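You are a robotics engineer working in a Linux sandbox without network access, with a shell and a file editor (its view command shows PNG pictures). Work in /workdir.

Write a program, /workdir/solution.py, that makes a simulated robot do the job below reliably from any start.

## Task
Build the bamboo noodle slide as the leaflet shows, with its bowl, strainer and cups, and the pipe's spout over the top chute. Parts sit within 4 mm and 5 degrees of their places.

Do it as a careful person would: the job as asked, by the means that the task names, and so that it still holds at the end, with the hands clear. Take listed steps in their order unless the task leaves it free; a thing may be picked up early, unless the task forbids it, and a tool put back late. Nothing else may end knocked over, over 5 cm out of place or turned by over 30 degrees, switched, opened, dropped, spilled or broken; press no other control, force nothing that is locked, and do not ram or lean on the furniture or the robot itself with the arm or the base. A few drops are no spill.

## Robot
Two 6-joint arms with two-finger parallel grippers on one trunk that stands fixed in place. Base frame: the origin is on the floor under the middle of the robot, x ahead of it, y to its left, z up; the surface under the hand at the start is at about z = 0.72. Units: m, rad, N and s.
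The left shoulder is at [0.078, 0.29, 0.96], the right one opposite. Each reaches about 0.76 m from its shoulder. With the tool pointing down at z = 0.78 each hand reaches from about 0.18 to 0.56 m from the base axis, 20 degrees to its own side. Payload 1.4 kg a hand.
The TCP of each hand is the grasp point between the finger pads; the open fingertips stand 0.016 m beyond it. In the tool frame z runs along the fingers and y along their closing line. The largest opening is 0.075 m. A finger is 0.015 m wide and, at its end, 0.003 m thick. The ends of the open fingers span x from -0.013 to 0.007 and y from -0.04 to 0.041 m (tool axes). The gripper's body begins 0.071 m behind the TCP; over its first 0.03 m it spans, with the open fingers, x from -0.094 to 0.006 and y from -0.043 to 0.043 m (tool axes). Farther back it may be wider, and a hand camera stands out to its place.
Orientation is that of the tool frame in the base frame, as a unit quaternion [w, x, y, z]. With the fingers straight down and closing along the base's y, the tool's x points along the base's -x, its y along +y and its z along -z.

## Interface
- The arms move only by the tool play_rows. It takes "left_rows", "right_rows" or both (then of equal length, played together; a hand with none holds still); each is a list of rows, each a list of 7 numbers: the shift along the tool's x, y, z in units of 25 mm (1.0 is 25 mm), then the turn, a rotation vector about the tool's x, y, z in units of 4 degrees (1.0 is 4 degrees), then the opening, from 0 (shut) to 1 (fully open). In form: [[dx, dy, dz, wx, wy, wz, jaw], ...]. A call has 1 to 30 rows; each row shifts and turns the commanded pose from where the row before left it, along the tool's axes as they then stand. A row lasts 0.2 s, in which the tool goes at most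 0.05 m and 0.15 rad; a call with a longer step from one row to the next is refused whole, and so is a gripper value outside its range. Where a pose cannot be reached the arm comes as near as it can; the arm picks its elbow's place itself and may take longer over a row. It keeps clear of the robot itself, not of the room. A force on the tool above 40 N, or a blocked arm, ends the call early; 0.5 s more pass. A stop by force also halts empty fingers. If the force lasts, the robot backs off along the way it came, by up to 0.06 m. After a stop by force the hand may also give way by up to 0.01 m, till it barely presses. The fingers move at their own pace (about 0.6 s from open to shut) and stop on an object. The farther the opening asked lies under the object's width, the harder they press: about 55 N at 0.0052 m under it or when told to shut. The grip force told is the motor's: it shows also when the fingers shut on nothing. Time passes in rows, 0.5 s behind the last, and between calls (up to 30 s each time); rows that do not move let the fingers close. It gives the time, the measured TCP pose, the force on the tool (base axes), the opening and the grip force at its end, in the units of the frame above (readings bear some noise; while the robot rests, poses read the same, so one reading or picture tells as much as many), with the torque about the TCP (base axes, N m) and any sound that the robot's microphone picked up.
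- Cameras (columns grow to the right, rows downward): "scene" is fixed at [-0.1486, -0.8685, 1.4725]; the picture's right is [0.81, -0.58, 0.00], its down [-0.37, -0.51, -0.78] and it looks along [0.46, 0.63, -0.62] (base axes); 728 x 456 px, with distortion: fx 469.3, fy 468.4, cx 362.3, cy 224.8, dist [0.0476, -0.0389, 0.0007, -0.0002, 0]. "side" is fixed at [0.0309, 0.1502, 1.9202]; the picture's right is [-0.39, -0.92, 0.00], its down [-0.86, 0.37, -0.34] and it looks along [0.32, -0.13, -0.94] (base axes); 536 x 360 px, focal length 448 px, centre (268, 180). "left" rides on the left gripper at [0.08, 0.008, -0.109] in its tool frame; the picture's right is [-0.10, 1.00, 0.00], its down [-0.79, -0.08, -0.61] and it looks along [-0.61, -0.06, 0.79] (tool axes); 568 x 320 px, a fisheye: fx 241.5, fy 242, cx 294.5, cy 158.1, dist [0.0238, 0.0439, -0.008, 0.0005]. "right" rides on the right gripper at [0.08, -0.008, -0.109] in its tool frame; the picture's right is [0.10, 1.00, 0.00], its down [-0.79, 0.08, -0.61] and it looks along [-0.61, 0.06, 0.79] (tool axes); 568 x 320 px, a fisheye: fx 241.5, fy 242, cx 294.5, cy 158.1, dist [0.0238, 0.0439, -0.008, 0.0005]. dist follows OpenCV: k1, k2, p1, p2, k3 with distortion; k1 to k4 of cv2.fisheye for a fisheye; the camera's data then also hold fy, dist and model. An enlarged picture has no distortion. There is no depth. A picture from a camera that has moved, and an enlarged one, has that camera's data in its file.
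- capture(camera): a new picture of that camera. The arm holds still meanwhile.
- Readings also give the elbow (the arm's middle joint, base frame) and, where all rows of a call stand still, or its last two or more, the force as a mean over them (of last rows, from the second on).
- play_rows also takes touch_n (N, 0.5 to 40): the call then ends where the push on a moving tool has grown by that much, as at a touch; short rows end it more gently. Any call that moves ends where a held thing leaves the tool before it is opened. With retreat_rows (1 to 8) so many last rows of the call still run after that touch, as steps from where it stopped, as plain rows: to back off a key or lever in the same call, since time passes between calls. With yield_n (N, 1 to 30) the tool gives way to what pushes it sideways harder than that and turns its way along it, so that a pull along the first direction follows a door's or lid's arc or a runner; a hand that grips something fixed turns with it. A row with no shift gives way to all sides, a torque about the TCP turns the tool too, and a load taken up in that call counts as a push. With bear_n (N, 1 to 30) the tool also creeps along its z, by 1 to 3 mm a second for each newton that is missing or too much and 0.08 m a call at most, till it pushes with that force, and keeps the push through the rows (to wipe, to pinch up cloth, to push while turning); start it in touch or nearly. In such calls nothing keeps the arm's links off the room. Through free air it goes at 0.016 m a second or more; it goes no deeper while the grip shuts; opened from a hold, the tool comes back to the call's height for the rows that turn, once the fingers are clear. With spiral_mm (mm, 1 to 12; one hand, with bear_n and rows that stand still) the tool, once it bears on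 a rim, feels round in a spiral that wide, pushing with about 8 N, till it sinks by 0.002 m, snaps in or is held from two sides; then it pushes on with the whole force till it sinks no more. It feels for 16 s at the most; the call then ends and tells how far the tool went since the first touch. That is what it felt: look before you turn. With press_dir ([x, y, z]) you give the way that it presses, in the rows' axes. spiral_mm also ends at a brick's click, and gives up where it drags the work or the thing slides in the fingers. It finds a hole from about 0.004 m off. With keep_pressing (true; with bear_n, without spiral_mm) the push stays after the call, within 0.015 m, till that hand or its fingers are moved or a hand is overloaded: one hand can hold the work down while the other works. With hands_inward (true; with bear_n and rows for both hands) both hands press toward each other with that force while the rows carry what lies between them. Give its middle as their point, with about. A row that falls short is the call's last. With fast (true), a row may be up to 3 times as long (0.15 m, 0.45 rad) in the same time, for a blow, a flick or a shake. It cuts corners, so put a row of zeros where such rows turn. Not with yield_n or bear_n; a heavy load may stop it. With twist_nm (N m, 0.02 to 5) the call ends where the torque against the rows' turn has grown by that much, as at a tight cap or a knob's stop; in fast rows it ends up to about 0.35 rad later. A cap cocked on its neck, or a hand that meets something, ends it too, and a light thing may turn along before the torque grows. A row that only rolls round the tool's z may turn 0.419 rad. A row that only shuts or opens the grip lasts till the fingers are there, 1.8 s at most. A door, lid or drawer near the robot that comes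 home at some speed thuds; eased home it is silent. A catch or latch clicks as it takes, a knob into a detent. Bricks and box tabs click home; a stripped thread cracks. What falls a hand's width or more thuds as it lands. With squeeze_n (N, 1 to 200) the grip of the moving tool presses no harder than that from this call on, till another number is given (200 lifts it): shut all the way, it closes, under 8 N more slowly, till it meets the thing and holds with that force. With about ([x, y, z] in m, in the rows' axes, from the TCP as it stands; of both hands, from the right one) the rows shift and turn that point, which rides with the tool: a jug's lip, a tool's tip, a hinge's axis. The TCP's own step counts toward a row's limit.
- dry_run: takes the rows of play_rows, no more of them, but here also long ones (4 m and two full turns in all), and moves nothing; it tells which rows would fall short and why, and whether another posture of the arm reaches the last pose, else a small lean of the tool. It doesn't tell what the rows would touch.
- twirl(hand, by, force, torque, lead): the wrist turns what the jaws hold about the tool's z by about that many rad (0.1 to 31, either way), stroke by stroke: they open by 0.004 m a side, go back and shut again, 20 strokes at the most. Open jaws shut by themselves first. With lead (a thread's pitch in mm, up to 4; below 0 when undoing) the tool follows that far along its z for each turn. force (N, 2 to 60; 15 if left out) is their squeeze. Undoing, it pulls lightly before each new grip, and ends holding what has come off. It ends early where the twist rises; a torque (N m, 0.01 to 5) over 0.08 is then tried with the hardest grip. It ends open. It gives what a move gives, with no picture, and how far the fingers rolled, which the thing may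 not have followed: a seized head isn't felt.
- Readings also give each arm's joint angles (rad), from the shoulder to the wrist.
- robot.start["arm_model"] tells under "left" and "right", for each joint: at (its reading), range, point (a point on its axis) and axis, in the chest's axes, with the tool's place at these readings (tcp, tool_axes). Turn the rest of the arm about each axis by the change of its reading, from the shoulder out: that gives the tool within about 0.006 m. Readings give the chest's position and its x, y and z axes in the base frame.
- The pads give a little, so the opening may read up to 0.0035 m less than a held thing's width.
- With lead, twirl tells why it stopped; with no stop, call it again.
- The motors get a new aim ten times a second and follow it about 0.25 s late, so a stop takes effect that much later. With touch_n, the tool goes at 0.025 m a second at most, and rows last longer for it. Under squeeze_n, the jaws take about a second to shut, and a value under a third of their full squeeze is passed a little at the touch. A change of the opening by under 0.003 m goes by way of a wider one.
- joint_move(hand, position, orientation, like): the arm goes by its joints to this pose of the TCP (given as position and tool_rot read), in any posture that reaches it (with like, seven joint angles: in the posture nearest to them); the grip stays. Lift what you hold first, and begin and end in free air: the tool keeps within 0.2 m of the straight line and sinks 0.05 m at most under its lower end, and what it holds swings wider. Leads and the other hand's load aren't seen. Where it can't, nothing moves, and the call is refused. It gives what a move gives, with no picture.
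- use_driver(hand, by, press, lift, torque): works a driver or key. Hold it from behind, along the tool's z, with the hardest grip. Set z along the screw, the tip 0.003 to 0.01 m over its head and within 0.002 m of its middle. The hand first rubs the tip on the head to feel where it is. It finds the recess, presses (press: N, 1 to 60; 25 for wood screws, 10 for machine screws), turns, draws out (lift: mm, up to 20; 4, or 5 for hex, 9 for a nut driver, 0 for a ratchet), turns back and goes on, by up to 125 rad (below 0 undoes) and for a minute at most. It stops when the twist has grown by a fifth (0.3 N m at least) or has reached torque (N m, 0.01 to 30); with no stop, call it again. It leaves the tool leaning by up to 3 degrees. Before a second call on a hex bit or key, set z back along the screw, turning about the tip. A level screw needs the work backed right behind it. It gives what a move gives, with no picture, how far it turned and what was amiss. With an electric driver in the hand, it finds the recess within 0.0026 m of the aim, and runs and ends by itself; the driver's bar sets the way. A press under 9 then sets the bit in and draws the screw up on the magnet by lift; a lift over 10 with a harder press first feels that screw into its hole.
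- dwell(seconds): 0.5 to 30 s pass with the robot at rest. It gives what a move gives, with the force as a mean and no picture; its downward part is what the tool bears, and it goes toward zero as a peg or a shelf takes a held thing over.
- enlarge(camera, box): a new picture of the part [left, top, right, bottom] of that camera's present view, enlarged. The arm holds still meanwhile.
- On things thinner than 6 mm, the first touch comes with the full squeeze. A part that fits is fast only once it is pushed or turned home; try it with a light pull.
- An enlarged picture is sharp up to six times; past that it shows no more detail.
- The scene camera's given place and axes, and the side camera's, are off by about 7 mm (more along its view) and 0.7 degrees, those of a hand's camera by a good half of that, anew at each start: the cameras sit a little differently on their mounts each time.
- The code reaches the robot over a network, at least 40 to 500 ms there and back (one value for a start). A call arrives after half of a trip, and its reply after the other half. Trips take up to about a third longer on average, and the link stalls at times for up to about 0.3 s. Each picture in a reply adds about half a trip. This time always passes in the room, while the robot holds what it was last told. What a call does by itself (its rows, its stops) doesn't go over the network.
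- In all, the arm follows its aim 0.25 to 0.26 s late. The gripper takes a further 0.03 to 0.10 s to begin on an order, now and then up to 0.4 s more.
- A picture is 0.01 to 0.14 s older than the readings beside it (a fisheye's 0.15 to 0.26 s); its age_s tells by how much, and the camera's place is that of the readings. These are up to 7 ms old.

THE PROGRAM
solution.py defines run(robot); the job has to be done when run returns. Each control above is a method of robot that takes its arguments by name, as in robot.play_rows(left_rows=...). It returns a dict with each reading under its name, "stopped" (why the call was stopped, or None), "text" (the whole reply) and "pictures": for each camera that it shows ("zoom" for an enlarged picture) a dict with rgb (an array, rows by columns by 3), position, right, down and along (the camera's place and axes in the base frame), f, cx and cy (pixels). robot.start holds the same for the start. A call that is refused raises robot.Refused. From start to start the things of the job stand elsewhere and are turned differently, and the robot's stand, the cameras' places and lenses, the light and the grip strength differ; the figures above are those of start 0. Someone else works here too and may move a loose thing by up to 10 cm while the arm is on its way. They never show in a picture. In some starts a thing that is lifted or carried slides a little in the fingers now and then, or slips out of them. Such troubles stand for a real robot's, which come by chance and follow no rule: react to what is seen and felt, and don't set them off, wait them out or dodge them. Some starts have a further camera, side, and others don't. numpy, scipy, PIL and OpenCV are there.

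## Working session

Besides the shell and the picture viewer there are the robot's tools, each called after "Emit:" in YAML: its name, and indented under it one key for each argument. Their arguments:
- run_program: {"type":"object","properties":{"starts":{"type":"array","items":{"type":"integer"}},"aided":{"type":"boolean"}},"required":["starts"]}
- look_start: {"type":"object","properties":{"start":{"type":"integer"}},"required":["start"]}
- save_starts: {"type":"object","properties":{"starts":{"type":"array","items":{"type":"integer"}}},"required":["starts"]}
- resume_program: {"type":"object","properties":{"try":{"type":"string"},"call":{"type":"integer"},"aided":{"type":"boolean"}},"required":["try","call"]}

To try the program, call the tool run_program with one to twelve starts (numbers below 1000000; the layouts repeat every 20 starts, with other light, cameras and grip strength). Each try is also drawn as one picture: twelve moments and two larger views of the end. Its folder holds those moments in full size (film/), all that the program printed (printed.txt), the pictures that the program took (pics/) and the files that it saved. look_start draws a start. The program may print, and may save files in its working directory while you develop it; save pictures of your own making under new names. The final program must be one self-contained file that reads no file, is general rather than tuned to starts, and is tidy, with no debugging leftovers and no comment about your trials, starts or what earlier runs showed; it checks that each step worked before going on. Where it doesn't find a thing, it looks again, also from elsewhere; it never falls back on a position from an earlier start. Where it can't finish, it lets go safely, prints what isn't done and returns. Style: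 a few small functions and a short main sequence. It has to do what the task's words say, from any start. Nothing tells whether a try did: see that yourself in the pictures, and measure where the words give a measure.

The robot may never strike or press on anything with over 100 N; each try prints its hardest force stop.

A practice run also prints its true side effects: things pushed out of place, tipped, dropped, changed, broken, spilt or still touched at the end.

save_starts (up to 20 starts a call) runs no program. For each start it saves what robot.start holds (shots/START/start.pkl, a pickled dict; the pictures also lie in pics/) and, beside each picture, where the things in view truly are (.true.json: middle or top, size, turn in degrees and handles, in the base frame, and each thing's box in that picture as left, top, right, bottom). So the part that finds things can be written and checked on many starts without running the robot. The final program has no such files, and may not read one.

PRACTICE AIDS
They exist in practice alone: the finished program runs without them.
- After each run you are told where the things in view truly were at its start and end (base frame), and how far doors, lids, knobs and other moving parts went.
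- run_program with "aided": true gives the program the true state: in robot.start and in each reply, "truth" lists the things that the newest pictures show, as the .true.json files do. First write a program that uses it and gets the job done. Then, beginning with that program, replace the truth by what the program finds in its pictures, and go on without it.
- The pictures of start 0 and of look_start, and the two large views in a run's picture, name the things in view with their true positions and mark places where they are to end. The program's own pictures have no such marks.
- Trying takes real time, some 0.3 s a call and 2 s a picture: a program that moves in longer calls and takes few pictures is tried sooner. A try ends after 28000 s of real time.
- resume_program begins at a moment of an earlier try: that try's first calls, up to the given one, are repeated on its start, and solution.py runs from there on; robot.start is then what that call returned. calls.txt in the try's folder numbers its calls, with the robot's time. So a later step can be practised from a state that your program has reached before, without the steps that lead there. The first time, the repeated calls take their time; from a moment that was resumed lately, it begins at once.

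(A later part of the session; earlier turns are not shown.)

```bash
cd /workdir; cat src/p9_find.py src/pa_survey.py src/pb_plan.py
```

```text
# ---------------------------------------------------------------- finding things

TABLE_SPAN = (0.15, -0.82), (0.84, 0.68)
UPRIGHT = np.eye(4)
ROUGH = spread_of(4, 1, 0.4, 3)


def resting_ways(kind):
    """The ways a thing may rest on a level surface, the usual one first."""
    lying = [shift(-LENGTHS[kind] / 2000, 0, 0.012) @ turn(1, np.pi / 2)] if kind in LENGTHS else []
    if kind == "pipe":
        lying = [lying[0] @ turn(2, side * np.radians(83)) for side in (1, -1)]
    return [UPRIGHT, *lying]


@functools.cache
def template(kind, way, bearing, elevation):
    """Points on and beside a thing's edges, and their tones against the table's, from one direction."""
    solid = Solid(MESHES[kind], resting_ways(kind)[way])
    middle = apply(solid.pose, solid.mesh.centre).mean(0)
    pose = shift(*middle) @ turn(2, bearing) @ turn(1, -np.pi / 2 - elevation) @ shift(z=-0.7)
    half = int(norm(apply(solid.pose, solid.mesh.centre) - middle, axis=1).max() / 0.0012) + 16
    view = View({"rgb": np.zeros((2 * half, 2 * half, 3)), "f": 560, "cx": half, "cy": half}, pose)
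    sketch, dice = Sketch(view, [solid]), np.random.default_rng(0)
    points = apply(solid.pose, dice.choice(sketch.edges(0)[0], 160)) + dice.normal(0, 0.004, (160, 2)) @ pose[:3, :2].T
    return points, sample(tones(blurred(sketch.colour[sketch.faces], 2)), view.project(points)) - tones(GREY)


def table_grid(step, span=TABLE_SPAN):
    (x0, y0), (x1, y1) = span
    cells = np.mgrid[x0:x1:step, y0:y1:step].reshape(2, -1).T
    return np.c_[cells, np.full(len(cells), TABLE)]


class Scan:
    """A view made ready for searching: its tones against the table's, where neither the robot nor a known thing is."""

    def __init__(self, view, known=(), on_decks=False):
        self.view, sketch = view, Sketch(view, known)
        hidden = (sketch.faces >= 0) & ~(sketch.flat[sketch.faces] & on_decks)
        hidden = cv2.dilate(hidden.astype(np.uint8), np.ones((3, 3)))
        cells = table_grid(0.02, ((0.28, -0.6), (0.7, 0.5)))
        pixels = view.project(cells)
        shown = view.shows(pixels) & (sample(hidden, pixels) == 0)
        shown = shown if shown.sum() > 10 else np.ones(len(cells), bool)
        distance = np.percentile(norm(cells[shown] - view.pose[:3, 3], axis=1), 25)
        image = tones(blurred(view.picture["rgb"], max(0.6, 0.002 * view.focal[0] / distance)))
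        table = sample(image, pixels[shown])
        image -= np.median(table[table[:, 2] >= np.median(table[:, 2])], 0)
        usable = view.shows(np.stack(np.indices(hidden.shape)[::-1], -1)) & (hidden == 0)
        self.image = np.dstack([image, usable]).astype(np.float32)

    def match(self, kind, way, poses, count):
        """How much of the thing would show at each pose, and how alike the picture is there (at most 1)."""
        eye = apply(inv(poses), self.view.pose[None, :3, 3])[:, 0]
        bins = np.round([np.arctan2(eye[:, 1], eye[:, 0]) * 8 / np.pi % 16, np.arcsin(unit(eye)[:, 2]) * 12 / np.pi])
        if kind in ROUND and way == 0:
            poses, bins[0] = poses @ turn(2, np.arctan2(eye[:, 1], eye[:, 0])), 0
        keys, frames = (bins[0] % 16 * 8 + np.clip(bins[1], 1, 6)).astype(int), inv(self.view.pose) @ poses
        near = self.view.shows(self.view.pixels(frames[:, :3, 3]), -20)
        shown, alike = np.zeros((2, len(poses)))
        for key in np.unique(keys[near]):
            points, expected = (a[:count] for a in template(kind, way, key // 8 * np.pi / 8, key % 8 * np.pi / 12))
            batch = np.flatnonzero(near & (keys == key))
            for k in np.array_split(batch, len(batch) // 20000 + 1):
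                found = sample(self.image, self.view.pixels(apply(frames[k], points).astype(np.float32)))
                weight, a, b = found[..., 3:], expected + 0 * found[..., :3], found[..., :3]
                for tone in a, b:
                    tone -= (tone * weight).sum(1, keepdims=True) / (weight.sum(1, keepdims=True) + 1e-6) * [0.4, 0.4, 0.9]
                shown[k] = weight.mean((1, 2))
                alike[k] = 2 * (weight * a * b).sum((1, 2)) / ((weight * (a * a + b * b)).sum((1, 2)) + 1e-6)
        return shown ** 3, alike


def resemblance(scans, kind, way, poses, count=160):
    shown, alike = np.stack([scan.match(kind, way, poses, count) for scan in scans], 1)
    return (shown * alike).sum(0) / (shown.sum(0) + 0.3)


def grounded(bench, poses):
    """Sets frames down on the table, or on the base or the holder where one is under them."""
    poses = poses.copy()
    poses[:, 2, 3] = TABLE
    for thing in bench.known():
        if thing.kind in DECKS:
            length, width, height = np.divide(DECKS[thing.kind], 1000)
            on = (np.abs(apply(inv(thing.pose), poses[:, :3, 3])[:, :2]) < (length / 2, width / 2)).all(1)
            poses[on, 2, 3] += height
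    return poses


def table_top(scans):
    """The area in which the views show mostly the table's plain tone."""
    cells = table_grid(0.02)
    found = np.array([sample(scan.image, scan.view.project(cells)) for scan in scans])
    seen, plain = found[..., 3].sum(0), (found[..., 3] * (norm(found[..., :2], axis=-1) < 0.13)).sum(0)
    area = ((seen > 0.9) & (plain > 0.7 * seen)).reshape(len(np.unique(cells[:, 0])), -1)
    return Delaunay(cells[binary_dilation(binary_opening(area, np.ones((3, 3)))).ravel(), :2])


def candidates(bench, scans, kind, way=0, span=TABLE_SPAN):
    """The likeliest places of a thing that rests in this way, as (resemblance, pose)."""
    slim = way == 0 and kind in (*ROUND, "pipe")
    step = 0.006 if slim else 0.014 if kind in ("base", "leaflet") else 0.009
    cells = table_grid(step, span)
    poses = grounded(bench, shift(*(cells[bench.table.find_simplex(cells[:, :2]) >= 0] if bench.table else cells).T))
    if slim and kind in LENGTHS and not bench.known("holder"):
        poses = np.r_[poses, shift(z=DECKS["holder"][2] / 1000) @ poses]
    if kind == "leaflet":
        behind = (np.abs(poses[:, :2, 3] - bench.base.pose[:2, 3] - (0.25, 0)) < (0.11, 0.3)).all(1)
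        poses = (poses[behind, None] @ turn(2, np.radians(np.arange(-115, -64, 5)))).reshape(-1, 4, 4)
    elif not slim:
        middles = poses[:, :3, 3] + [0, 0, 0.04 if kind == "chute" else 0.012]
        found = np.array([sample(scan.image, scan.view.project(middles)) for scan in scans])
        coloured = (found[..., 3] * (norm(found[..., :2], axis=-1) > 0.1)).sum(0) > 0.55 * found[..., 3].sum(0)
        poses = (poses[coloured, None] @ turn(2, np.arange(40) * np.pi / 20)).reshape(-1, 4, 4)
    for count, keep in (max(16, 600000 // (len(poses) + 5000)), len(poses) // 25 + 200), (120, 300):
        poses = poses[np.argsort(-resemblance(scans, kind, way, poses, count))[:keep]]
    results = []
    while len(poses) and len(results) < 5:
        results.append(polished(bench, scans, kind, way, poses[0], step))
        turned = 0 if slim else norm(poses[:, :3, 0] - poses[0, :3, 0], axis=1)
        poses = poses[norm(poses[:, :3, 3] - poses[0, :3, 3], axis=1) + 0.02 * turned > 0.03]
    return sorted(results, key=lambda result: -result[0])


def polished(bench, scans, kind, way, pose, step):
    """The best resemblance and pose near a rough one."""
    for size in 0.6, 0.35, 0.2:
        poses = pose @ frame(np.r_[[np.zeros(6)], bench.dice.normal(0, size, (60, 6)) * [step, step, 0, 0, 0, 0.12]])
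        scores = resemblance(scans, kind, way, poses)
        pose = poses[scores.argmax()]
    return scores.max(), pose @ resting_ways(kind)[way]


def evidence(views, solid, others):
    """The share of a solid's edges that the views show where it is thought to be; NaN if it is in none of them."""
    found, seen, spread = 0, 0, np.diag(spread_of(3, 3, 1, 3) ** 2)
    for view in views:
        if view.shows(view.project(apply(solid.pose, solid.mesh.cloud(0.03)))).any():
            points, normals, steps = Sketch(view, [solid, *others]).edges(0)
            if len(points) >= 14:
                T = inv(view.pose) @ solid.pose @ shift(*points.mean(0))
                found += len(points) * Outline(view, T, spread, points - points.mean(0), normals, steps).fit()[0]
                seen += len(points)
    return found / seen if seen else np.nan


def with_spout_found(bench, views, pose):
    """The pipe's frame, turned to where its spout shows best."""
    poses = pose @ turn(2, np.arange(30) * np.pi / 15)
    views = [*views, *(bench.picture(name, apply(poses, MESHES["spout"].centre).reshape(-1, 3)) for name in bench.fixed)]
    return poses[np.nan_to_num([evidence(views, Solid(MESHES["spout"], pose), bench.known()) for pose in poses]).argmax()]


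def seek(bench, views, thing):
    """Looks for a lost thing: first standing on the table, then lying, then on the base or the holder."""
    least = (0.2, 0.2) if thing.kind == "leaflet" else (0.33, FOUND)
    for on_decks in False, True:
        scans = [Scan(view, bench.known(), on_decks) for view in views]
        for way in range(len(resting_ways(thing.kind))):
            for score, pose in candidates(bench, scans, thing.kind, way):
                if score > least[0] and evidence(views, Solid(thing.mesh, pose), bench.known()) > least[1]:
                    thing.put(with_spout_found(bench, views, pose) if (thing.kind, way) == ("pipe", 0) else pose, ROUGH)
                    thing.lost = False
                    return


# ---------------------------------------------------------------- taking stock

def viewpoint(bench, arm, points, worth, floor, taken=()):
    """Joint angles from which the hand's camera shows the most of some points, unlike those already taken."""
    q = bench.dice.uniform((-0.9, -0.5, 0.7, -0.1, 0.9, -1.9), (1.3, 1.1, 2.2, 0.9, 2.25, 1.9), (2500, 6))
    q[:, 3] = np.pi - q[:, 1:4].sum(1)
    q = q[arm.slack(q) > 0.08]
    field = bench.view(arm.hand)
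    field.blockers = [Solid(arm.mesh, arm.pose), arm.limbs()[-1]]
    sketch, cameras = Sketch(field, []), arm.base() @ forward(arm.hand, q) @ inv(arm.pose) @ field.pose
    seen = apply(inv(cameras), points)
    pixels = field.pixels(seen)
    shown = (field.shows(pixels, 20) & (sketch.face_at(pixels) < 0)) * np.minimum(0.3 / norm(seen, axis=-1), 1)
    score = shown @ worth / worth.sum()
    for other in taken:
        score *= np.minimum(norm((q - other) * [1.5, 1.5, 1.5, 1, 1, 0.5], axis=1), 1.2)
    order = np.argsort(-score)[:400]
    order = order[Room(bench, floor=floor).clearance(arm, q[order], arm.gap).min(1) > 0.03]
    if not len(order):
        raise Setback(f"the {arm.hand} arm has no free place to look from")
    return q[order[0]], shown[order[0]]


def find_base(bench, name, view):
    """Looks for the base in one camera's view."""
    for _, pose in candidates(bench, [Scan(view)], "base", span=((0.25, -0.45), (0.78, 0.35))):
        bench.base.put(pose, spread_of(25, 0, 0, 4))
        if bench.learn(name, view, [bench.base]).get(bench.base, 0) > FOUND:
            bench.base.lost = False
            return


def glance(bench):
    """A view from each camera, fitted to the base, which is sought first if it is not where it was."""
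    views = {name: bench.picture(name) for name in (*bench.fixed, *bench.arms)}
    for hand, arm in bench.arms.items():
        bench.learn(hand, views[hand], [arm])
    bench.base.lost = bench.base.lost or evidence(views.values(), bench.base, bench.known()[1:]) < GONE
    for name, view in views.items():
        if bench.base.lost:
            find_base(bench, name, view)
    for name, view in views.items():
        bench.learn(name, view, bench.known("base"))
    return list(views.values())


def survey(bench):
    """Shows the table to each hand's camera from a few places, which also tells the arms' errors."""
    views, cells = [], table_grid(0.05, ((0.2, -0.7), (0.72, 0.56)))
    points = np.r_[cells, cloud_of(bench.known("base"), 0.06)]
    worth = np.r_[np.ones(len(cells)), np.full(len(points) - len(cells), 0.8)]
    for hand, arm in bench.arms.items():
        taken = [PARKED]
        for _ in range(4):
            q, shown = viewpoint(bench, arm, points, worth, ABOVE_ALL, taken)
            travel(bench, arm, q, ABOVE_ALL)
            views.append(bench.picture(hand))
            if bench.base.lost:
                find_base(bench, hand, views[-1])
            else:
                bench.learn(hand, views[-1], [bench.base])
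            taken.append(q)
            worth[:len(cells)] *= 1 - 0.9 * shown[:len(cells)]
        park(bench, arm, ABOVE_ALL)
    return views


def take_stock(bench):
    """Makes sure of where everything is. What is missing is sought from here, then with the arms parked, then from all round."""
    for effort in range(2 if bench.table is None else 0, 4):
        for arm in bench.arms.values() if effort else ():
            park(bench, arm, ABOVE_ALL)
        views = glance(bench)
        if effort > 1:
            views += survey(bench)
        if bench.base.lost:
            continue
        bench.table = bench.table or table_top([Scan(view) for view in views])
        for thing in bench.things:
            if thing.anchor is not None and thing.kind not in ("base", "leaflet"):
                share = evidence(views, thing, [other for other in bench.known() if other is not thing])
                thing.lost = thing.lost if np.isnan(share) else share < (FOUND if thing.lost else GONE)
        for thing in bench.things:
            if thing.lost:
                seek(bench, views, thing)
        bench.safe = bench.safe or Delaunay([*(thing.pose[:2, 3] for thing in bench.known()), *cloud_of([bench.base], 0.05)[1:, :2]])
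        if not any(thing.lost for thing in bench.things if thing.kind in WIDTHS or effort == 2):
            return
    if bench.base.lost:
        raise Setback("the base is not in sight")


# ---------------------------------------------------------------- choosing a hand and a grasp

WIDTHS = {"cup": 0.052, "bowl": 0.005, "strainer": 0.010, "chute": 0.046, **dict.fromkeys(LENGTHS, 0.024)}
OPENINGS = {kind: max(width + 0.015, 0.024) for kind, width in WIDTHS.items()}
BACK_OFF, LIFT = 0.065, 0.045
SPINS = turn(2, np.arange(24) * np.pi / 12)
Move = collections.namedtuple("Move", "cost arm thing grasp goal")


def pinches(points, depths, tilts, rolls=(0,), yaws=(0, 180)):
    """Tool frames that have a point (mm) that deep between the pads; with no tilt or roll, from above and closing along y."""
    return [(shift(*np.divide(point, 1000)) @ turn(0, np.radians(roll)) @ turn(2, np.radians(yaw)) @ turn(0, np.pi)
             @ turn(1, np.radians(tilt)) @ shift(0.002 - depth / 5000, 0, -depth / 1000),
             (tilt / 110) ** 2 + max(depth - 4, 0) / 12)
            for point, depth, tilt, roll, yaw in itertools.product(points, depths, tilts, rolls, yaws)]


def grasp_ideas(kind):
    """Tool frames in a part's frame, each with a cost for how awkward it is."""
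    tilts = (-60, -45, -30, -15, 0, 15, 30)
    if kind == "cup":
        return pinches([(0, 0, 47)], [-3], tilts, yaws=[0])
    if kind == "bowl":
        return pinches([(0, 45.3, 35)], [3], tilts, [-8])
    if kind == "strainer":
        return pinches([(0, 44.8, 30)], [8, 10.5], tilts, [-4])
    if kind == "chute":
        return [(T, cost + (roll / 24) ** 2 + ((x + 20) / 70) ** 2) for x in (-100, -60, -20, 20, 60) for roll in (-30, -15, 0, 15, 30)
                for T, cost in pinches([(x, 0, 46.5 - 0.0875 * x)], [1 - abs(roll) / 7], tilts, [roll])]
    heights = [LENGTHS[kind] - down for down in (7, 22, 50, 85) if LENGTHS[kind] - down > 35]
    return pinches([(0, 0, z) for z in heights], [2, 10] if kind != "pipe" else [2], (-90, -75, *tilts, 45),
                   yaws=range(0, 360, 20) if kind == "pipe" else [0])


@functools.cache
def grasps_of(kind):
    """Those ideas in which the open hand is clear of the part itself."""
    frames, costs = map(np.array, zip(*grasp_ideas(kind)))
    balls = np.concatenate([hand_balls(round(OPENINGS[kind] * 1000)), *(balls for link, balls in LIMB_BALLS if link == 5)])
    gaps = cKDTree(MESHES[kind].cloud(0.002)).query(apply(frames, balls[:, :3]))[0] - balls[:, 3]
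    clear = (gaps > 0.003 + 0.04 * norm(balls[:, :3], axis=1)).all(1)
    return frames[clear], costs[clear]


def rate(room, arm, kind, poses, grasps):
    """For each pose of a part and each grasp: the cost of coming in, holding and lifting, and the tool's frame."""
    tools = poses[:, None, None] @ (SPINS if kind in ROUND else SPINS[:1])[:, None] @ grasps
    q = arm.solve(np.array([tools, tools @ shift(z=-0.4 * BACK_OFF), tools @ shift(z=-BACK_OFF), shift(z=LIFT) @ tools]))
    slack, costs = arm.slack(q).min(0), np.full(tools.shape[:3], np.inf)
    reached = slack > 0.03
    comfort = np.minimum(room.comfort(arm, q[:, reached], OPENINGS[kind]).min(0), room.comfort(arm, q[0, reached], WIDTHS[kind]))
    costs[reached] = np.where(comfort > 0.25, np.clip(comfort, 0.25, 2) ** -2 + (0.12 / np.minimum(slack[reached], 0.4)) ** 2, np.inf)
    return costs.min(1), np.take_along_axis(tools, costs.argmin(1)[:, None, :, None, None], 1)[:, 0]


def free_spots(bench, room, kind):
    """Upright poses on open parts of the table."""
    cells = table_grid(0.04)
    inside = np.all([bench.safe.find_simplex(cells[:, :2] + (dx, 0)) >= 0 for dx in (-0.015, 0.015)], 0)
    poses = (shift(*cells[inside].T)[:, None] @ SPINS[::24 if kind in ROUND else 2]).reshape(-1, 4, 4)
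    poses = poses[room.free(apply(poses, MESHES[kind].cloud(0.02))).min(1) > 0.035]
    return bench.dice.permutation(poses)[:40 if kind in ROUND else 400]


def best_move(bench, thing, goal, variety=0):
    """The easiest way to take a thing to its goal; where no hand can do that well, to a spot from which one can."""
    room, (grasps, costs) = Room(bench, [thing]), grasps_of(thing.kind)
    costs = costs + bench.dice.uniform(0, variety, len(costs))
    ends = {arm: rate(room, arm, thing.kind, np.array([thing.pose, goal]), grasps) for arm in bench.arms.values()}
    moves = [Move((rated.sum(0) + costs)[k], arm, thing, inv(thing.pose) @ tools[0, k], None)
             for arm, (rated, tools) in ends.items() for k in [(rated.sum(0) + costs).argmin()]]
    if min(move.cost for move in moves) > 6:
        spots, legs = free_spots(bench, room, thing.kind), ([], [])
        for (arm, (rated, tools)), end in itertools.product(ends.items(), (0, 1)):
            few = np.argsort((rated[end] + costs) * bench.dice.uniform(1, 1.5, len(costs)))[:12]
            totals = rate(room, arm, thing.kind, spots, grasps[few])[0] + (rated[end] + costs)[few]
            legs[end].append((totals.min(1), arm, tools[0, few[totals.argmin(1)]]))
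        onward = np.min([totals for totals, _, _ in legs[1]], 0)
        moves += [Move(totals[k] + onward[k] + 2, arm, thing, inv(thing.pose) @ tools[k], spots[k])
                  for totals, arm, tools in legs[0] if len(spots) for k in [(totals + onward).argmin()]]
    return min(moves, key=lambda move: move.cost)
```

```bash
cd /workdir; cat src/pc_hand.py src/pd_job.py
```

```text
# ---------------------------------------------------------------- picking and placing

# How far a part sinks into its seat from where it may first touch it, and how far aside it may then be.
DEPTHS = {"cup": 0.005, "bowl": 0.005, "strainer": 0.008, "chute": 0.0115, **dict.fromkeys(LENGTHS, 0.016)}
AIMS = {"cup": 0.0014, "bowl": 0.0012, "strainer": 0.002, "chute": 0.0018, **dict.fromkeys(LENGTHS, 0.0018)}
# How much farther the hand is sent, to press it home; the strainer is let go just above the bowl's rim.
PRESSES = {"cup": 0.002, "bowl": 0.002, "strainer": -0.002, "chute": 0.003, **dict.fromkeys(LENGTHS, 0.003)}
IN_HAND = {kind: np.r_[np.full(3, 0.002), np.radians([5, 4, 8] if kind in ("bowl", "strainer") else [2, 4, 3])] for kind in WIDTHS}
NUDGE = spread_of(1, 0, 0, 0.25)
EMPTY = 0.0015


def misfit(thing, goal):
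    """A thing's shift and turn from a goal; a round thing's turn about its own axis does not count."""
    off = inv(goal) @ thing.pose
    return unframe(off @ turn(2, -yaw_of(off)) if thing.kind in ROUND else off)


def aside(thing, goal):
    """How far a thing's feet are beside their places."""
    feet = np.outer(CHUTE_FEET if thing.kind == "chute" else [0], X) / 1000
    return norm((apply(thing.pose, feet) - apply(goal, feet))[:, :2], axis=1).max()


def sits(thing, goal, high=0.003):
    """Whether a thing is in its place, and all the way down."""
    off, points = misfit(thing, goal), thing.mesh.cloud(0.01)
    return aside(thing, goal) < 0.004 and norm(off[3:]) < np.radians(4.5) and (apply(frame(off), points) - points)[:, 2].max() < high


def look_closer(bench, things, but=None):
    """Learns from the two cameras that show the last of some things best, enlarged on it. Gives each thing's best share."""
    points = np.concatenate([apply(things[-1].pose @ shift(dx, dy, dz), things[-1].mesh.cloud(0.02))
                             for dx, dy, dz in itertools.product((-0.04, 0.04), (-0.04, 0.04), (-0.04, 0.01))])
    shown = {name: len(bench.sketch(bench.view(name), things[-1:]).edges(0)[0]) for name in bench.cameras if name != but}
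    best = collections.defaultdict(float)
    for name in sorted((name for name in shown if shown[name] > 12), key=lambda name: (name in SIDE, -shown[name]))[:2]:
        for thing, share in bench.learn(name, bench.picture(name, points), things).items():
            best[thing] = max(share, best[thing])
    return best


def look(bench, arm, things, sure=lambda: True, view=None):
    """Learns from the hand's camera, and from others unless that makes sure. Gives whether the first and the last thing show."""
    shares = collections.defaultdict(float, bench.learn(arm.hand, view or bench.picture(arm.hand), things))
    ends = things[0], things[-1]
    closer = shares if min(shares[thing] for thing in ends) > FOUND and sure() else look_closer(bench, things, arm.hand)
    return min(max(shares[thing], closer[thing]) for thing in ends) > FOUND


def find_in_hand(bench, arm, landmarks=()):
    """Finds how the part sits between the fingers, where it may have slid."""
    thing, view = arm.held, bench.picture(arm.hand)
    spread, held, tries = IN_HAND[thing.kind], inv(arm.pose) @ thing.pose, []
    for slide in [np.zeros(6), *bench.dice.normal(0, spread * [2, 1, 2, 1, 2.5, 1], (40, 6))]:
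        thing.put(arm.pose @ frame(slide) @ held, spread, arm)
        share = np.nan_to_num(bench.fit(arm.hand, bench.sketch(view, [thing]), 0, thing)[0])
        tries.append((share - 0.015 * norm(slide / spread), slide))
        if max(score for score, _ in tries) > max(0.66 - 0.02 * len(tries), 0.45):
            break
    thing.put(arm.pose @ frame(max(tries, key=lambda one: one[0])[1]) @ held, spread, arm)
    note("in hand", thing, len(tries), tries[0][0], max(t[0] for t in tries))
    if not look(bench, arm, [*landmarks, thing], view=view):
        raise Setback(f"the {thing.kind} or the base does not show where it should be")
    note("slid", unframe(inv(arm.pose) @ thing.pose @ inv(held)))


def pick(bench, arm, thing, grasp):
    arm.reset(arm.command)
    arm.opening = OPENINGS[thing.kind]
    travel(bench, arm, arm.solve(thing.pose @ grasp @ shift(z=-BACK_OFF)))
    for tries in range(4):
        if not look(bench, arm, [thing]):
            raise Setback(f"the {thing.kind} is not where it was")
        near = thing.pose @ grasp @ shift(z=-0.028)
        if tries == 3 or (tries and norm((inv(near) @ arm.pose)[:2, 3]) < 0.003):
            break
        arm.run_up(near, -near[:3, 2])
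    arm.glide(thing.pose @ grasp)
    note("at grasp", unframe(inv(thing.pose @ grasp) @ arm.pose))
    arm.grip(0)
    if arm.gap < EMPTY or abs(arm.gap - WIDTHS[thing.kind]) > 0.007:
        raise Setback(f"the {thing.kind} was not caught")
    arm.held, arm.origin = thing, thing.pose
    thing.put(thing.pose, IN_HAND[thing.kind], arm)
    note("gap", arm.gap)
    arm.glide(shift(z=LIFT) @ arm.pose, 0.005)
    find_in_hand(bench, arm)


def tool_for(arm, goal, height):
    """The tool's frame that has the held part this high over a goal."""
    return shift(z=height) @ goal @ inv(arm.held.pose) @ arm.pose


def carry(bench, arm, goals):
    """Takes the held part over the easiest of some goals, and gives that one. A round part's frame is turned to match it."""
    thing, grasp = arm.held, inv(arm.held.pose) @ arm.pose
    costs, tools = rate(Room(bench), arm, thing.kind, shift(z=0.006) @ goals, grasp[None])
    if not np.isfinite(costs).any():
        raise Setback(f"the {thing.kind} sits badly in the hand")
    goal, tool = goals[costs.argmin()], tools[costs.argmin(), 0]
    thing.offset = thing.offset @ turn(2, -yaw_of(inv(goal) @ tool @ inv(grasp)))
    travel(bench, arm, arm.solve(tool_for(arm, goal, LIFT)))
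    return goal


def withdraw(arm, opening):
    arm.grip(opening)
    arm.glide(arm.pose @ shift(z=-BACK_OFF), 0.008)


def release(arm, goal, carrier=None):
    thing, arm.held = arm.held, None
    thing.put(goal @ turn(2, yaw_of(inv(goal) @ thing.pose)), spread_of(2, 2, 2, 2), carrier)
    withdraw(arm, OPENINGS[thing.kind])


def set_down(bench, arm, goals):
    """Puts the held part on the table, to be taken anew."""
    thing, goal = arm.held, carry(bench, arm, goals)
    with contextlib.suppress(Setback):
        find_in_hand(bench, arm)
    arm.run_up(tool_for(arm, goal, 0.014), Z)
    look(bench, arm, [thing])
    arm.glide(tool_for(arm, goal, -0.003), 0.003)
    note("set", thing, misfit(thing, goal), arm.force)
    release(arm, goal)
    if not look(bench, arm, [thing]):
        raise Setback(f"the {thing.kind} did not stay where it was put")
    note("released", thing, misfit(thing, goal))


def aim(bench, arm, seat):
    """Holds the part just over its seat, by what the cameras show."""
    thing = arm.held
    for tries in range(6):
        arm.run_up(tool_for(arm, seat.pose, DEPTHS[seat.kind] + (0.006 if tries else 0.011)), Z)
        if not look(bench, arm, [*bench.landmarks(), thing], sure=lambda: tries > 0):
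            raise Setback(f"the {seat.kind} or the base does not show where it should be")
        note("ran up", thing, misfit(thing, seat.pose), arm.bias * 1e3 + 0j, arm.friction * 1e3 + 0j)
        if aside(thing, seat.pose) < AIMS[seat.kind] * (1 + tries / 6) and norm(misfit(thing, seat.pose)[3:]) < np.radians(1.5):
            return


def lower(bench, arm, seat):
    """Sinks the part into its seat. Gives whether it is home."""
    thing, press = arm.held, PRESSES[seat.kind]

    def home():
        return sits(thing, seat.pose, 0.003 + max(-2 * press, 0))

    arm.glide(shift(z=-press - misfit(thing, seat.pose)[2]) @ arm.pose, 0.0025)
    note("lowered", thing, misfit(thing, seat.pose), arm.force)
    thing.loosen(IN_HAND[seat.kind] / 2)
    bench.base.loosen(NUDGE)
    seen = look(bench, arm, [*bench.landmarks(), thing], sure=home)
    note("seen down", thing, misfit(thing, seat.pose))
    return seen and home()


def insert(bench, arm, seat):
    """Puts the held part into its seat."""
    thing = arm.held
    carry(bench, arm, seat.pose[None])
    for _ in range(4):
        bench.base.loosen(NUDGE)
        find_in_hand(bench, arm, bench.landmarks())
        aim(bench, arm, seat)
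        if lower(bench, arm, seat):
            break
        arm.glide(shift(z=DEPTHS[seat.kind] + 0.018 - misfit(thing, seat.pose)[2]) @ arm.pose, 0.004)
    else:
        raise Setback(f"the {seat.kind} does not go into its seat")
    release(arm, seat.pose, bench.base)
    if not look(bench, arm, [*bench.landmarks(), thing], sure=lambda: sits(thing, seat.pose, 0.002)) or not sits(thing, seat.pose):
        raise Setback(f"the {seat.kind} does not sit right")
    note("released", thing, misfit(thing, seat.pose))
    if seat.kind in LENGTHS:
        thing.put(seat.pose @ turn(2, yaw_of(inv(seat.pose) @ thing.pose)), spread_of(0.3, 0.2, 0.2, 1), bench.base)


# ---------------------------------------------------------------- the job

class Seat:
    """Where a part belongs on the base."""

    def __init__(self, bench, kind, name, offset):
        self.bench, self.kind, self.name, self.offset = bench, kind, name, offset

    @property
    def pose(self):
        return self.bench.base.pose @ self.offset

    @property
    def thing(self):
        """The part that is in the seat, or nearly."""
        return next((thing for thing in self.bench.known(self.kind) if norm(misfit(thing, self.pose)[:3]) < 0.03), None)

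    @property
    def filled(self):
        return not self.bench.base.lost and self.thing is not None and sits(self.thing, self.pose)


def leaflet_steps(bench):
    """The seats, in the leaflet's order."""
    deck = DECKS["base"][2]
    seats = [Seat(bench, kind, f"a {kind}", spot(xy, deck)) for kind in ("cup", "bowl") for xy in RINGS[kind]]
    seats.append(Seat(bench, "strainer", "the strainer", seats[-1].offset @ shift(z=STRAINER_SEAT)))
    for colour in "red", "yellow", "blue":
        a, b = np.array(SOCKETS[colour])
        chute = spot((a + b) / 2, deck + LENGTHS[colour]) @ turn(2, np.arctan2(*(b - a)[::-1])) @ spot((-np.mean(CHUTE_FEET), 0))
        seats += [*(Seat(bench, colour, f"a {colour} post", spot(xy, deck)) for xy in (a, b)),
                  Seat(bench, "chute", f"the chute on the {colour} posts", chute)]
    return [*seats, Seat(bench, "pipe", "the pipe", spot(SOCKETS["pipe"][0], deck))]


def fill(bench, seats, seat, variety):
    """Takes a part to a seat, or as far as a spot on the table from which it can get there."""
    placed = [other.thing for other in seats]
    things = [seat.thing] if seat.thing else [thing for thing in bench.known(seat.kind) if thing not in placed]
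    goal = shift(z=max(-2 * PRESSES[seat.kind], 0)) @ seat.pose
    move = min((best_move(bench, thing, goal, variety) for thing in things), key=lambda move: move.cost, default=None)
    if move is None or np.isinf(move.cost):
        raise Setback(f"no hand can bring {seat.name}")
    note("move", move.thing, move.arm.hand, move.cost, unframe(move.grasp), move.goal is None)
    for arm in bench.arms.values():
        if arm is not move.arm:
            park(bench, arm)
    pick(bench, move.arm, move.thing, move.grasp)
    if move.goal is None:
        insert(bench, move.arm, seat)
    else:
        set_down(bench, move.arm, move.goal[None])


def empty_hands(bench):
    """Sets down what a hand still holds, and takes note of what it has lost."""
    for arm in bench.arms.values():
        thing = arm.held
        if thing and arm.opening == 0:
            arm.grip(0)
        if thing and arm.gap > EMPTY:
            arm.glide(shift(z=0.025) @ arm.pose, 0.004)
            spots = free_spots(bench, Room(bench), thing.kind)
            try:
                set_down(bench, arm, spots)
            finally:
                if arm.held:
                    set_down(bench, arm, arm.origin[None])
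        elif thing:
            arm.held, thing.lost = None, True
            thing.put(arm.origin, ROUGH)
        if arm.opening == 0:
            withdraw(arm, min(arm.gap + 0.018, FULL_GAP))


def inspect(bench, seats):
    """Looks the finished slide over, with the hands clear of it."""
    for arm in bench.arms.values():
        park(bench, arm)
    things, points = [seat.thing for seat in seats], cloud_of([seat.thing for seat in seats], 0.03)[1:]
    for thing in things:
        thing.loosen(spread_of(1, 1, 0.7, 0.7))
    views = {name: bench.picture(name, points) for name in bench.cameras}
    for name, view in views.items():
        bench.learn(name, view, [bench.base, *things])
    for seat, thing in zip(seats, things):
        share = evidence(views.values(), thing, [other for other in bench.known() if other is not thing])
        note("final", thing, share, misfit(thing, seat.pose))
        if share < GONE or not seat.filled:
            raise Setback(f"{seat.name} is out of place")


def build(bench, seats):
    """Fills the seats in their order; after a setback, it takes stock and goes on from the first that is not right."""
    setbacks = collections.Counter()
    while max(setbacks.values(), default=0) < 5:
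        try:
            empty_hands(bench)
            take_stock(bench)
            for seat in seats:
                for _ in range(4):
                    if not seat.filled:
                        fill(bench, seats, seat, 0.5 * setbacks[sum(other.filled for other in seats)])
                if not seat.filled:
                    raise Setback(f"{seat.name} was only moved about")
            return inspect(bench, seats)
        except Setback as reason:
            print("Setback:", reason)
            note("SETBACK", reason)
            setbacks[sum(seat.filled for seat in seats)] += 1


def main(robot):
    bench = Bench(robot)
    seats = leaflet_steps(bench)
    with contextlib.suppress(Setback):
        for arm in bench.arms.values():
            arm.travel([arm.joints() - [0, 0.25, 0, 0, 0, 0], PARKED])
    build(bench, seats)
    with contextlib.suppress(Setback):
        empty_hands(bench)
        for arm in bench.arms.values():
            park(bench, arm)
    missing = [seat.name for seat in seats if not seat.filled]
    print("Not in place: " + ", ".join(missing) if missing else "The slide is built.")
```

```bash
cd /workdir; cat dev/t16.py dev/t23.py dev/truth.py dev/sv.py dev/t17.py dev/fake.py dev/rp.py
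```

```text
from fake import *
def note(*a): pass
import builtins
def setup(n):
    r=Fake(n); b=Bench(r)
    for k,T in r.parts: t=next(t for t in b.things if t.lost and t.kind==k); t.put(T,np.zeros(6)); t.lost=False
    b.base=b.known('base')[0]; b.safe=Delaunay([t.pose[:2,3] for t in b.known()]); return b
if __name__=='__main__':
  print({k:len(grasps_of(k)[0]) for k in WIDTHS})
  for n in map(int,sys.argv[1:]):
    b=setup(n); seats=leaflet_steps(b); out=[]; t=time.time()
    for s in seats:
        for _ in range(3):
            m=min((best_move(b,th,shift(z=max(-2*PRESSES[s.kind],0))@s.pose) for th in b.known(s.kind) if th not in [o.thing for o in seats]),key=lambda m:m.cost)
            G=m.grasp; out.append('%s:%s%.1f%s'%(s.kind[:3],m.arm.hand[0],m.cost,'' if m.goal is None else '>'))
            if m.goal is None or np.isinf(m.cost): break
            m.thing.put(m.goal,np.zeros(6))
        m.thing.put(s.pose,np.zeros(6))
    print(n,'%.0fs'%(time.time()-t),*out,flush=True)
from t16 import *
import sv
def upto(n,count):
    b=setup(n); seats=leaflet_steps(b)
    for s in seats[:count]:
        c=[th for th in b.known(s.kind) if th not in [o.thing for o in seats]]
        th=min(c,key=lambda t:abs(t.pose[2,2]-1)*9+t.pose[0,3]); th.put(s.pose,np.zeros(6))
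    s=seats[count]; return b,s,[th for th in b.known(s.kind) if th not in [o.thing for o in seats]]
if __name__=='__main__':
  for a in sys.argv[1:]:
    n,count=map(int,a.split(':')); b,s,ths=upto(n,count); th=ths[0]; room=Room(b,[th]); G,C=grasps_of(th.kind)
    print(a,th.kind,'at',th.pose[:3,3],'z',th.pose[:3,2].round(2),'goal',s.pose[:3,3],'leaflet',b.known('leaflet')[0].pose[:2,3])
    for arm in b.arms.values():
        r,tools=rate(room,arm,th.kind,np.array([th.pose,s.pose]),G)
        for e in (0,1):
            k=(r[e]+C).argmin(); print('  ',arm.hand,'from' if e==0 else 'to  ',np.isfinite(r[e]).sum(),'%.1f'%(r[e]+C)[k],'pt',(G[k][:3,3]*1e3).round(),'toolz',tools[e,k][:3,2].round(2),'q',arm.solve(tools[e,k]).round(2))
        print('   both %.1f'%(r.sum(0)+C).min())
import json,glob,sys
def things(s):
    out=[]
    for f in sorted(glob.glob(f'/workdir/shots/{s}/pics/*.true.json')):
        for t in json.load(open(f))['things']:
            if not any(o['name']==t['name'] and o['centre']==t['centre'] for o in out): out.append(t)
    return sorted(out,key=lambda t:t['name'])
if __name__=='__main__':
    import pickle
    for s in range(20):
        d=pickle.load(open(f'/workdir/shots/{s}/start.pkl','rb'))
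        print('--',s,list(d['pictures']),d['left_position'],d['right_position'],d['chest position'], d['pictures']['scene']['position'])
        for t in things(s): print('  ',t['name'][:14].ljust(14),t['centre'],t['size'],t['yaw'],t['tilt'],t['foot_top_z'],{k:v for k,v in t.items() if k not in('name','centre','size','yaw','tilt','foot_top_z','box')} or '')
import json,pickle,glob,sys,os,time
sys.path.insert(0,'/workdir/dev')
for _f in sorted(glob.glob('/workdir/src/p?_*.py')): exec(compile(open(_f).read(),_f,'exec'))
from mont import mont
from truth import things
np.set_printoptions(precision=4,suppress=True,linewidth=190)
from fake import *
for f in ('m_full.py','rec.py'):
    if os.path.exists(f): exec(compile(open(f).read(),f,'exec'),sys.modules['sv'].__dict__)
import sv
for n in map(int,sys.argv[1:]):
    os.makedirs(f'/tmp/f{n}',exist_ok=True); os.chdir(f'/tmp/f{n}')
    r=Fake(n); t=time.time(); sv.run(r); os.remove('log.pkl'); B=inv(dict(r.parts)['base'])
    print(n,'sim %.0f calls %d pics %d wall %.0f'%(r.time,r.calls,r.pics,time.time()-t),[e for e in r.events if e[0]=='TOUCH'],flush=True)
"""kinematic stand-in for the robot, for offline logic tests"""
from t9 import *
class Fake:
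    class Refused(Exception): pass
    def __init__(s,n,seed=0):
        s.rng=g=np.random.default_rng(n+seed); s.start=st=Dummy(n).start; s.time=0; s.calls=0; s.pics=0; s.events=[]
        s.parts=[[k,T] for k,T in true_poses(things(n))]; B=[T for k,T in s.parts if k=='base'][0]
        s.parts.append(['leaflet',shift(B[0,3]+.17+g.uniform(0,.04),B[1,3]+g.uniform(-.05,.1),TABLE)@turn(2,-np.pi/2)])
        s.A={}
        for h in SIDE:
            T=np.eye(4); T[:3,3]=st[h+'_position']; T[:3,:3]=Rotation.from_quat(np.roll(st[h+'_tool_rot'],-1)).as_matrix(); q=inverse(h,T); S=shift(.06,.3*SIDE[h],.96)
            s.A[h]=dict(cmd=T,q=q,c=q.copy(),off=g.normal(0,1,6)*[.008,.015,.015,.035,.025,.025],base=S@frame(g.normal(0,1,6)*spread_of(7,4,.4,.4))@inv(S),nominal=inv(T)@camera_frame(st['pictures'][h]),mount=inv(T)@camera_frame(st['pictures'][h])@frame(g.normal(0,1,6)*spread_of(2,2,.3,.3)),
                dead=np.array([FRICTION,FRICTION])*g.uniform(.7,1.3,(2,6)),link=q.copy(),gap=.075,held=None,play=np.zeros(6))
        s.fixed={c:camera_frame(p)@frame(g.normal(0,1,6)*spread_of(5,5,.4,.4)) for c,p in st['pictures'].items() if c not in SIDE}
        s.start=dict(st,pictures={c:s.capture(c)['pictures'][c] for c in st['pictures']})
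    def frames(s,h):
        a=s.A[h]; return a['base']@np.array(links(h,a['link']+a['off']+a['play']))
    def reply(s):
        r=dict(stopped=None,time=s.time,text='')
        for h,a in s.A.items():
            T=forward(h,a['q']); r.update({h+'_position':T[:3,3].round(4),h+'_tool_rot':np.roll(Rotation.from_matrix(T[:3,:3]).as_quat(),1).round(3),h+'_joint angles':np.insert(a['q'],2,0).round(3),h+'_finger_gap':a['gap'],h+'_contact_force':[0,0,0],h+'_grip_force':0})
        return r
    def jaws(s,h,gap):
        a=s.A[h]; T=s.frames(h)[5]
        if a['held'] is not None:
            if gap<=a['gap']: return
            p=a['held'][0]; a['held']=None; s.events.append(('release',p[0],h,p[1][:3,3].round(4),round(float(np.degrees(np.arccos(min(p[1][2,2],1)))),1)))
            if p[1][2,2]>.99: p[1]=shift(*p[1][:3,3])@turn(2,yaw_of(p[1]))
        elif gap<a['gap']:
            for p in s.parts:
                P=apply(inv(T)@p[1],MESHES[p[0]].cloud(.002)); P=P[(abs(P[:,1])<a['gap']/2+.001)&(P[:,2]<.016)&(P[:,2]>-.012)&(P[:,0]<.006)&(P[:,0]>-.015)]
                if len(P) and np.ptp(P[:,1])>gap:
                    a['gap']=float(np.ptp(P[:,1])); mid=(P[:,1].max()+P[:,1].min())/2
                    a['held']=(p,shift(0,-mid,0)@inv(T)@p[1]); s.events.append(('grasp',p[0],h,round(mid*1e3,1),round(a['gap']*1e3,1))); return
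        a['gap']=gap
    def play_rows(s,left_rows=None,right_rows=None,**k):
        h,rows=('left',left_rows) if left_rows is not None else ('right',right_rows); a=s.A[h]; s.calls+=1; s.time+=.7+.2*len(rows); assert len(rows)<=30; worst=(9,)
        for r in np.array(rows):
            d=r[:6]*ROW_UNITS; assert norm(d[:3])<=.05 and norm(d[3:])<=.15
            a['cmd']=a['cmd']@frame(d); a['c']=inverse(h,a['cmd']); assert (a['c']>JOINT_LOW).all() and (a['c']<JOINT_HIGH).all(),a['c']
            dd=a['dead']*s.rng.uniform(.9,1.1,6); q=np.where((a['c']-a['q']>dd[0]+.002)|(a['q']-a['c']>dd[1]+.002),np.clip(a['q'],a['c']-dd[0],a['c']+dd[1]),a['q']); a['link']=np.clip(a['link'],q-BACKLASH,q+BACKLASH); m=np.exp(-abs(q-a['q']).max()/.2); a['play']=m*a['play']+np.sqrt(1-m*m)*s.rng.normal(0,.6,6)*PLAY; a['q']=q
            s.jaws(h,r[6]*.075); F=s.frames(h)
            if a['held'] is not None: a['held'][0][1]=F[5]@a['held'][1]
            G=[*LIMB_BALLS,(5,hand_balls(round(a['gap']*1e3)))]; C=np.concatenate([apply(F[l],b[:,:3]) for l,b in G]); R=np.concatenate([b[:,3] for l,b in G])
            for p in s.parts:
                if a['held'] is None or p is not a['held'][0]:
                    near=C[norm(C-p[1][:3,3],axis=1)<.4]
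                    if len(near): worst=min(worst,((TREES[p[0]].query(apply(inv(p[1]),C),distance_upper_bound=.05)[0]-R).min(),p[0]))
            worst=min(worst,((C[:,2]-R).min()-TABLE,'table'))
        if worst[0]<0.0005: s.events.append(('TOUCH',h,worst[1],round(worst[0]*1e3,1)))
        return s.reply()
    def joint_move(s,hand,position,orientation,like):
        T=shift(*position); T[:3,:3]=Rotation.from_quat(np.roll(orientation,-1)).as_matrix(); s.A[hand]['cmd']=T; return s.reply()
    def render(s,c,p):
        s.pics+=1; s.time+=.2; pose=s.fixed[c] if c in s.fixed else s.frames(c)[5]@s.A[c]['mount']; bl=[]
        for h in SIDE: F=s.frames(h); bl+=[Solid(hand_mesh(round(s.A[h]['gap']*2000)/2),F[5])]+[Solid(m,F[l]) for l,m in LIMB_MESHES]
        big=dict(p,rgb=np.zeros((p['rgb'].shape[0]*2,p['rgb'].shape[1]*2,3),'u1'),f=p['f']*2,fy=p.get('fy',p['f'])*2,cx=p['cx']*2+.5,cy=p['cy']*2+.5)
        sk=Sketch(View(big,pose,bl),[Solid(MESHES[k],T) for k,T in s.parts]); im=cv2.resize(sk.colour.astype('f4')[sk.faces],None,fx=.5,fy=.5,interpolation=cv2.INTER_AREA)
        if c in SIDE: C=forward(c,s.A[c]['q'])@s.A[c]['nominal']; p=dict(p,position=C[:3,3],right=C[:3,0],down=C[:3,1],along=C[:3,2])
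        return dict(p,rgb=np.clip(im*[.8,.9,1]+s.rng.normal(0,2,im.shape),0,255).astype('u1'))
    def capture(s,camera): return dict(pictures={camera:s.render(camera,s.start['pictures'][camera])})
    def enlarge(s,camera,box):
        p=s.start['pictures'][camera]; b=np.array(box).reshape(2,2); u=(b-[p['cx'],p['cy']])/p['f']; size=np.array(p['rgb'].shape[1::-1])
        if camera in SIDE:
            size=np.array([568,568]); m=u.mean(0); r=norm(m); k=np.tan(min(r,1.1))/max(r,1e-6); u=m*k+(u-m)*k*k
        f=(size/np.ptp(u,axis=0)).min(); c=size/2-u.mean(0)*f
        return dict(pictures=dict(zoom=s.render(camera,dict({k:p[k] for k in('position','right','down','along')},rgb=np.zeros((size[1],size[0],3)),f=f,cx=c[0],cy=c[1]))))
TREES={k:cKDTree(m.cloud(.002)) for k,m in MESHES.items()}
from t9 import *
class Replay:
    class Refused(Exception): pass
    def __init__(s,d): s.log=pickle.load(open(d+'/log.pkl','rb')); s.start=s.log[0][2]; s.i=0
    def __getattr__(s,name):
        if name.startswith('__'): raise AttributeError
        def call(**k):
            s.i+=1
            if s.i>=len(s.log): raise EOFError
            n,kk,r=s.log[s.i]; assert n==name,(s.i,n,name)
            if isinstance(r,str): raise s.Refused(r)
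            return r
        return call
def surveyed(d):
    r=Replay(d); b=Bench(r); vs=survey(b)
    for y in range(3): vs.append(b.picture('scene',table_grid(.1)))
    return b,vs
```

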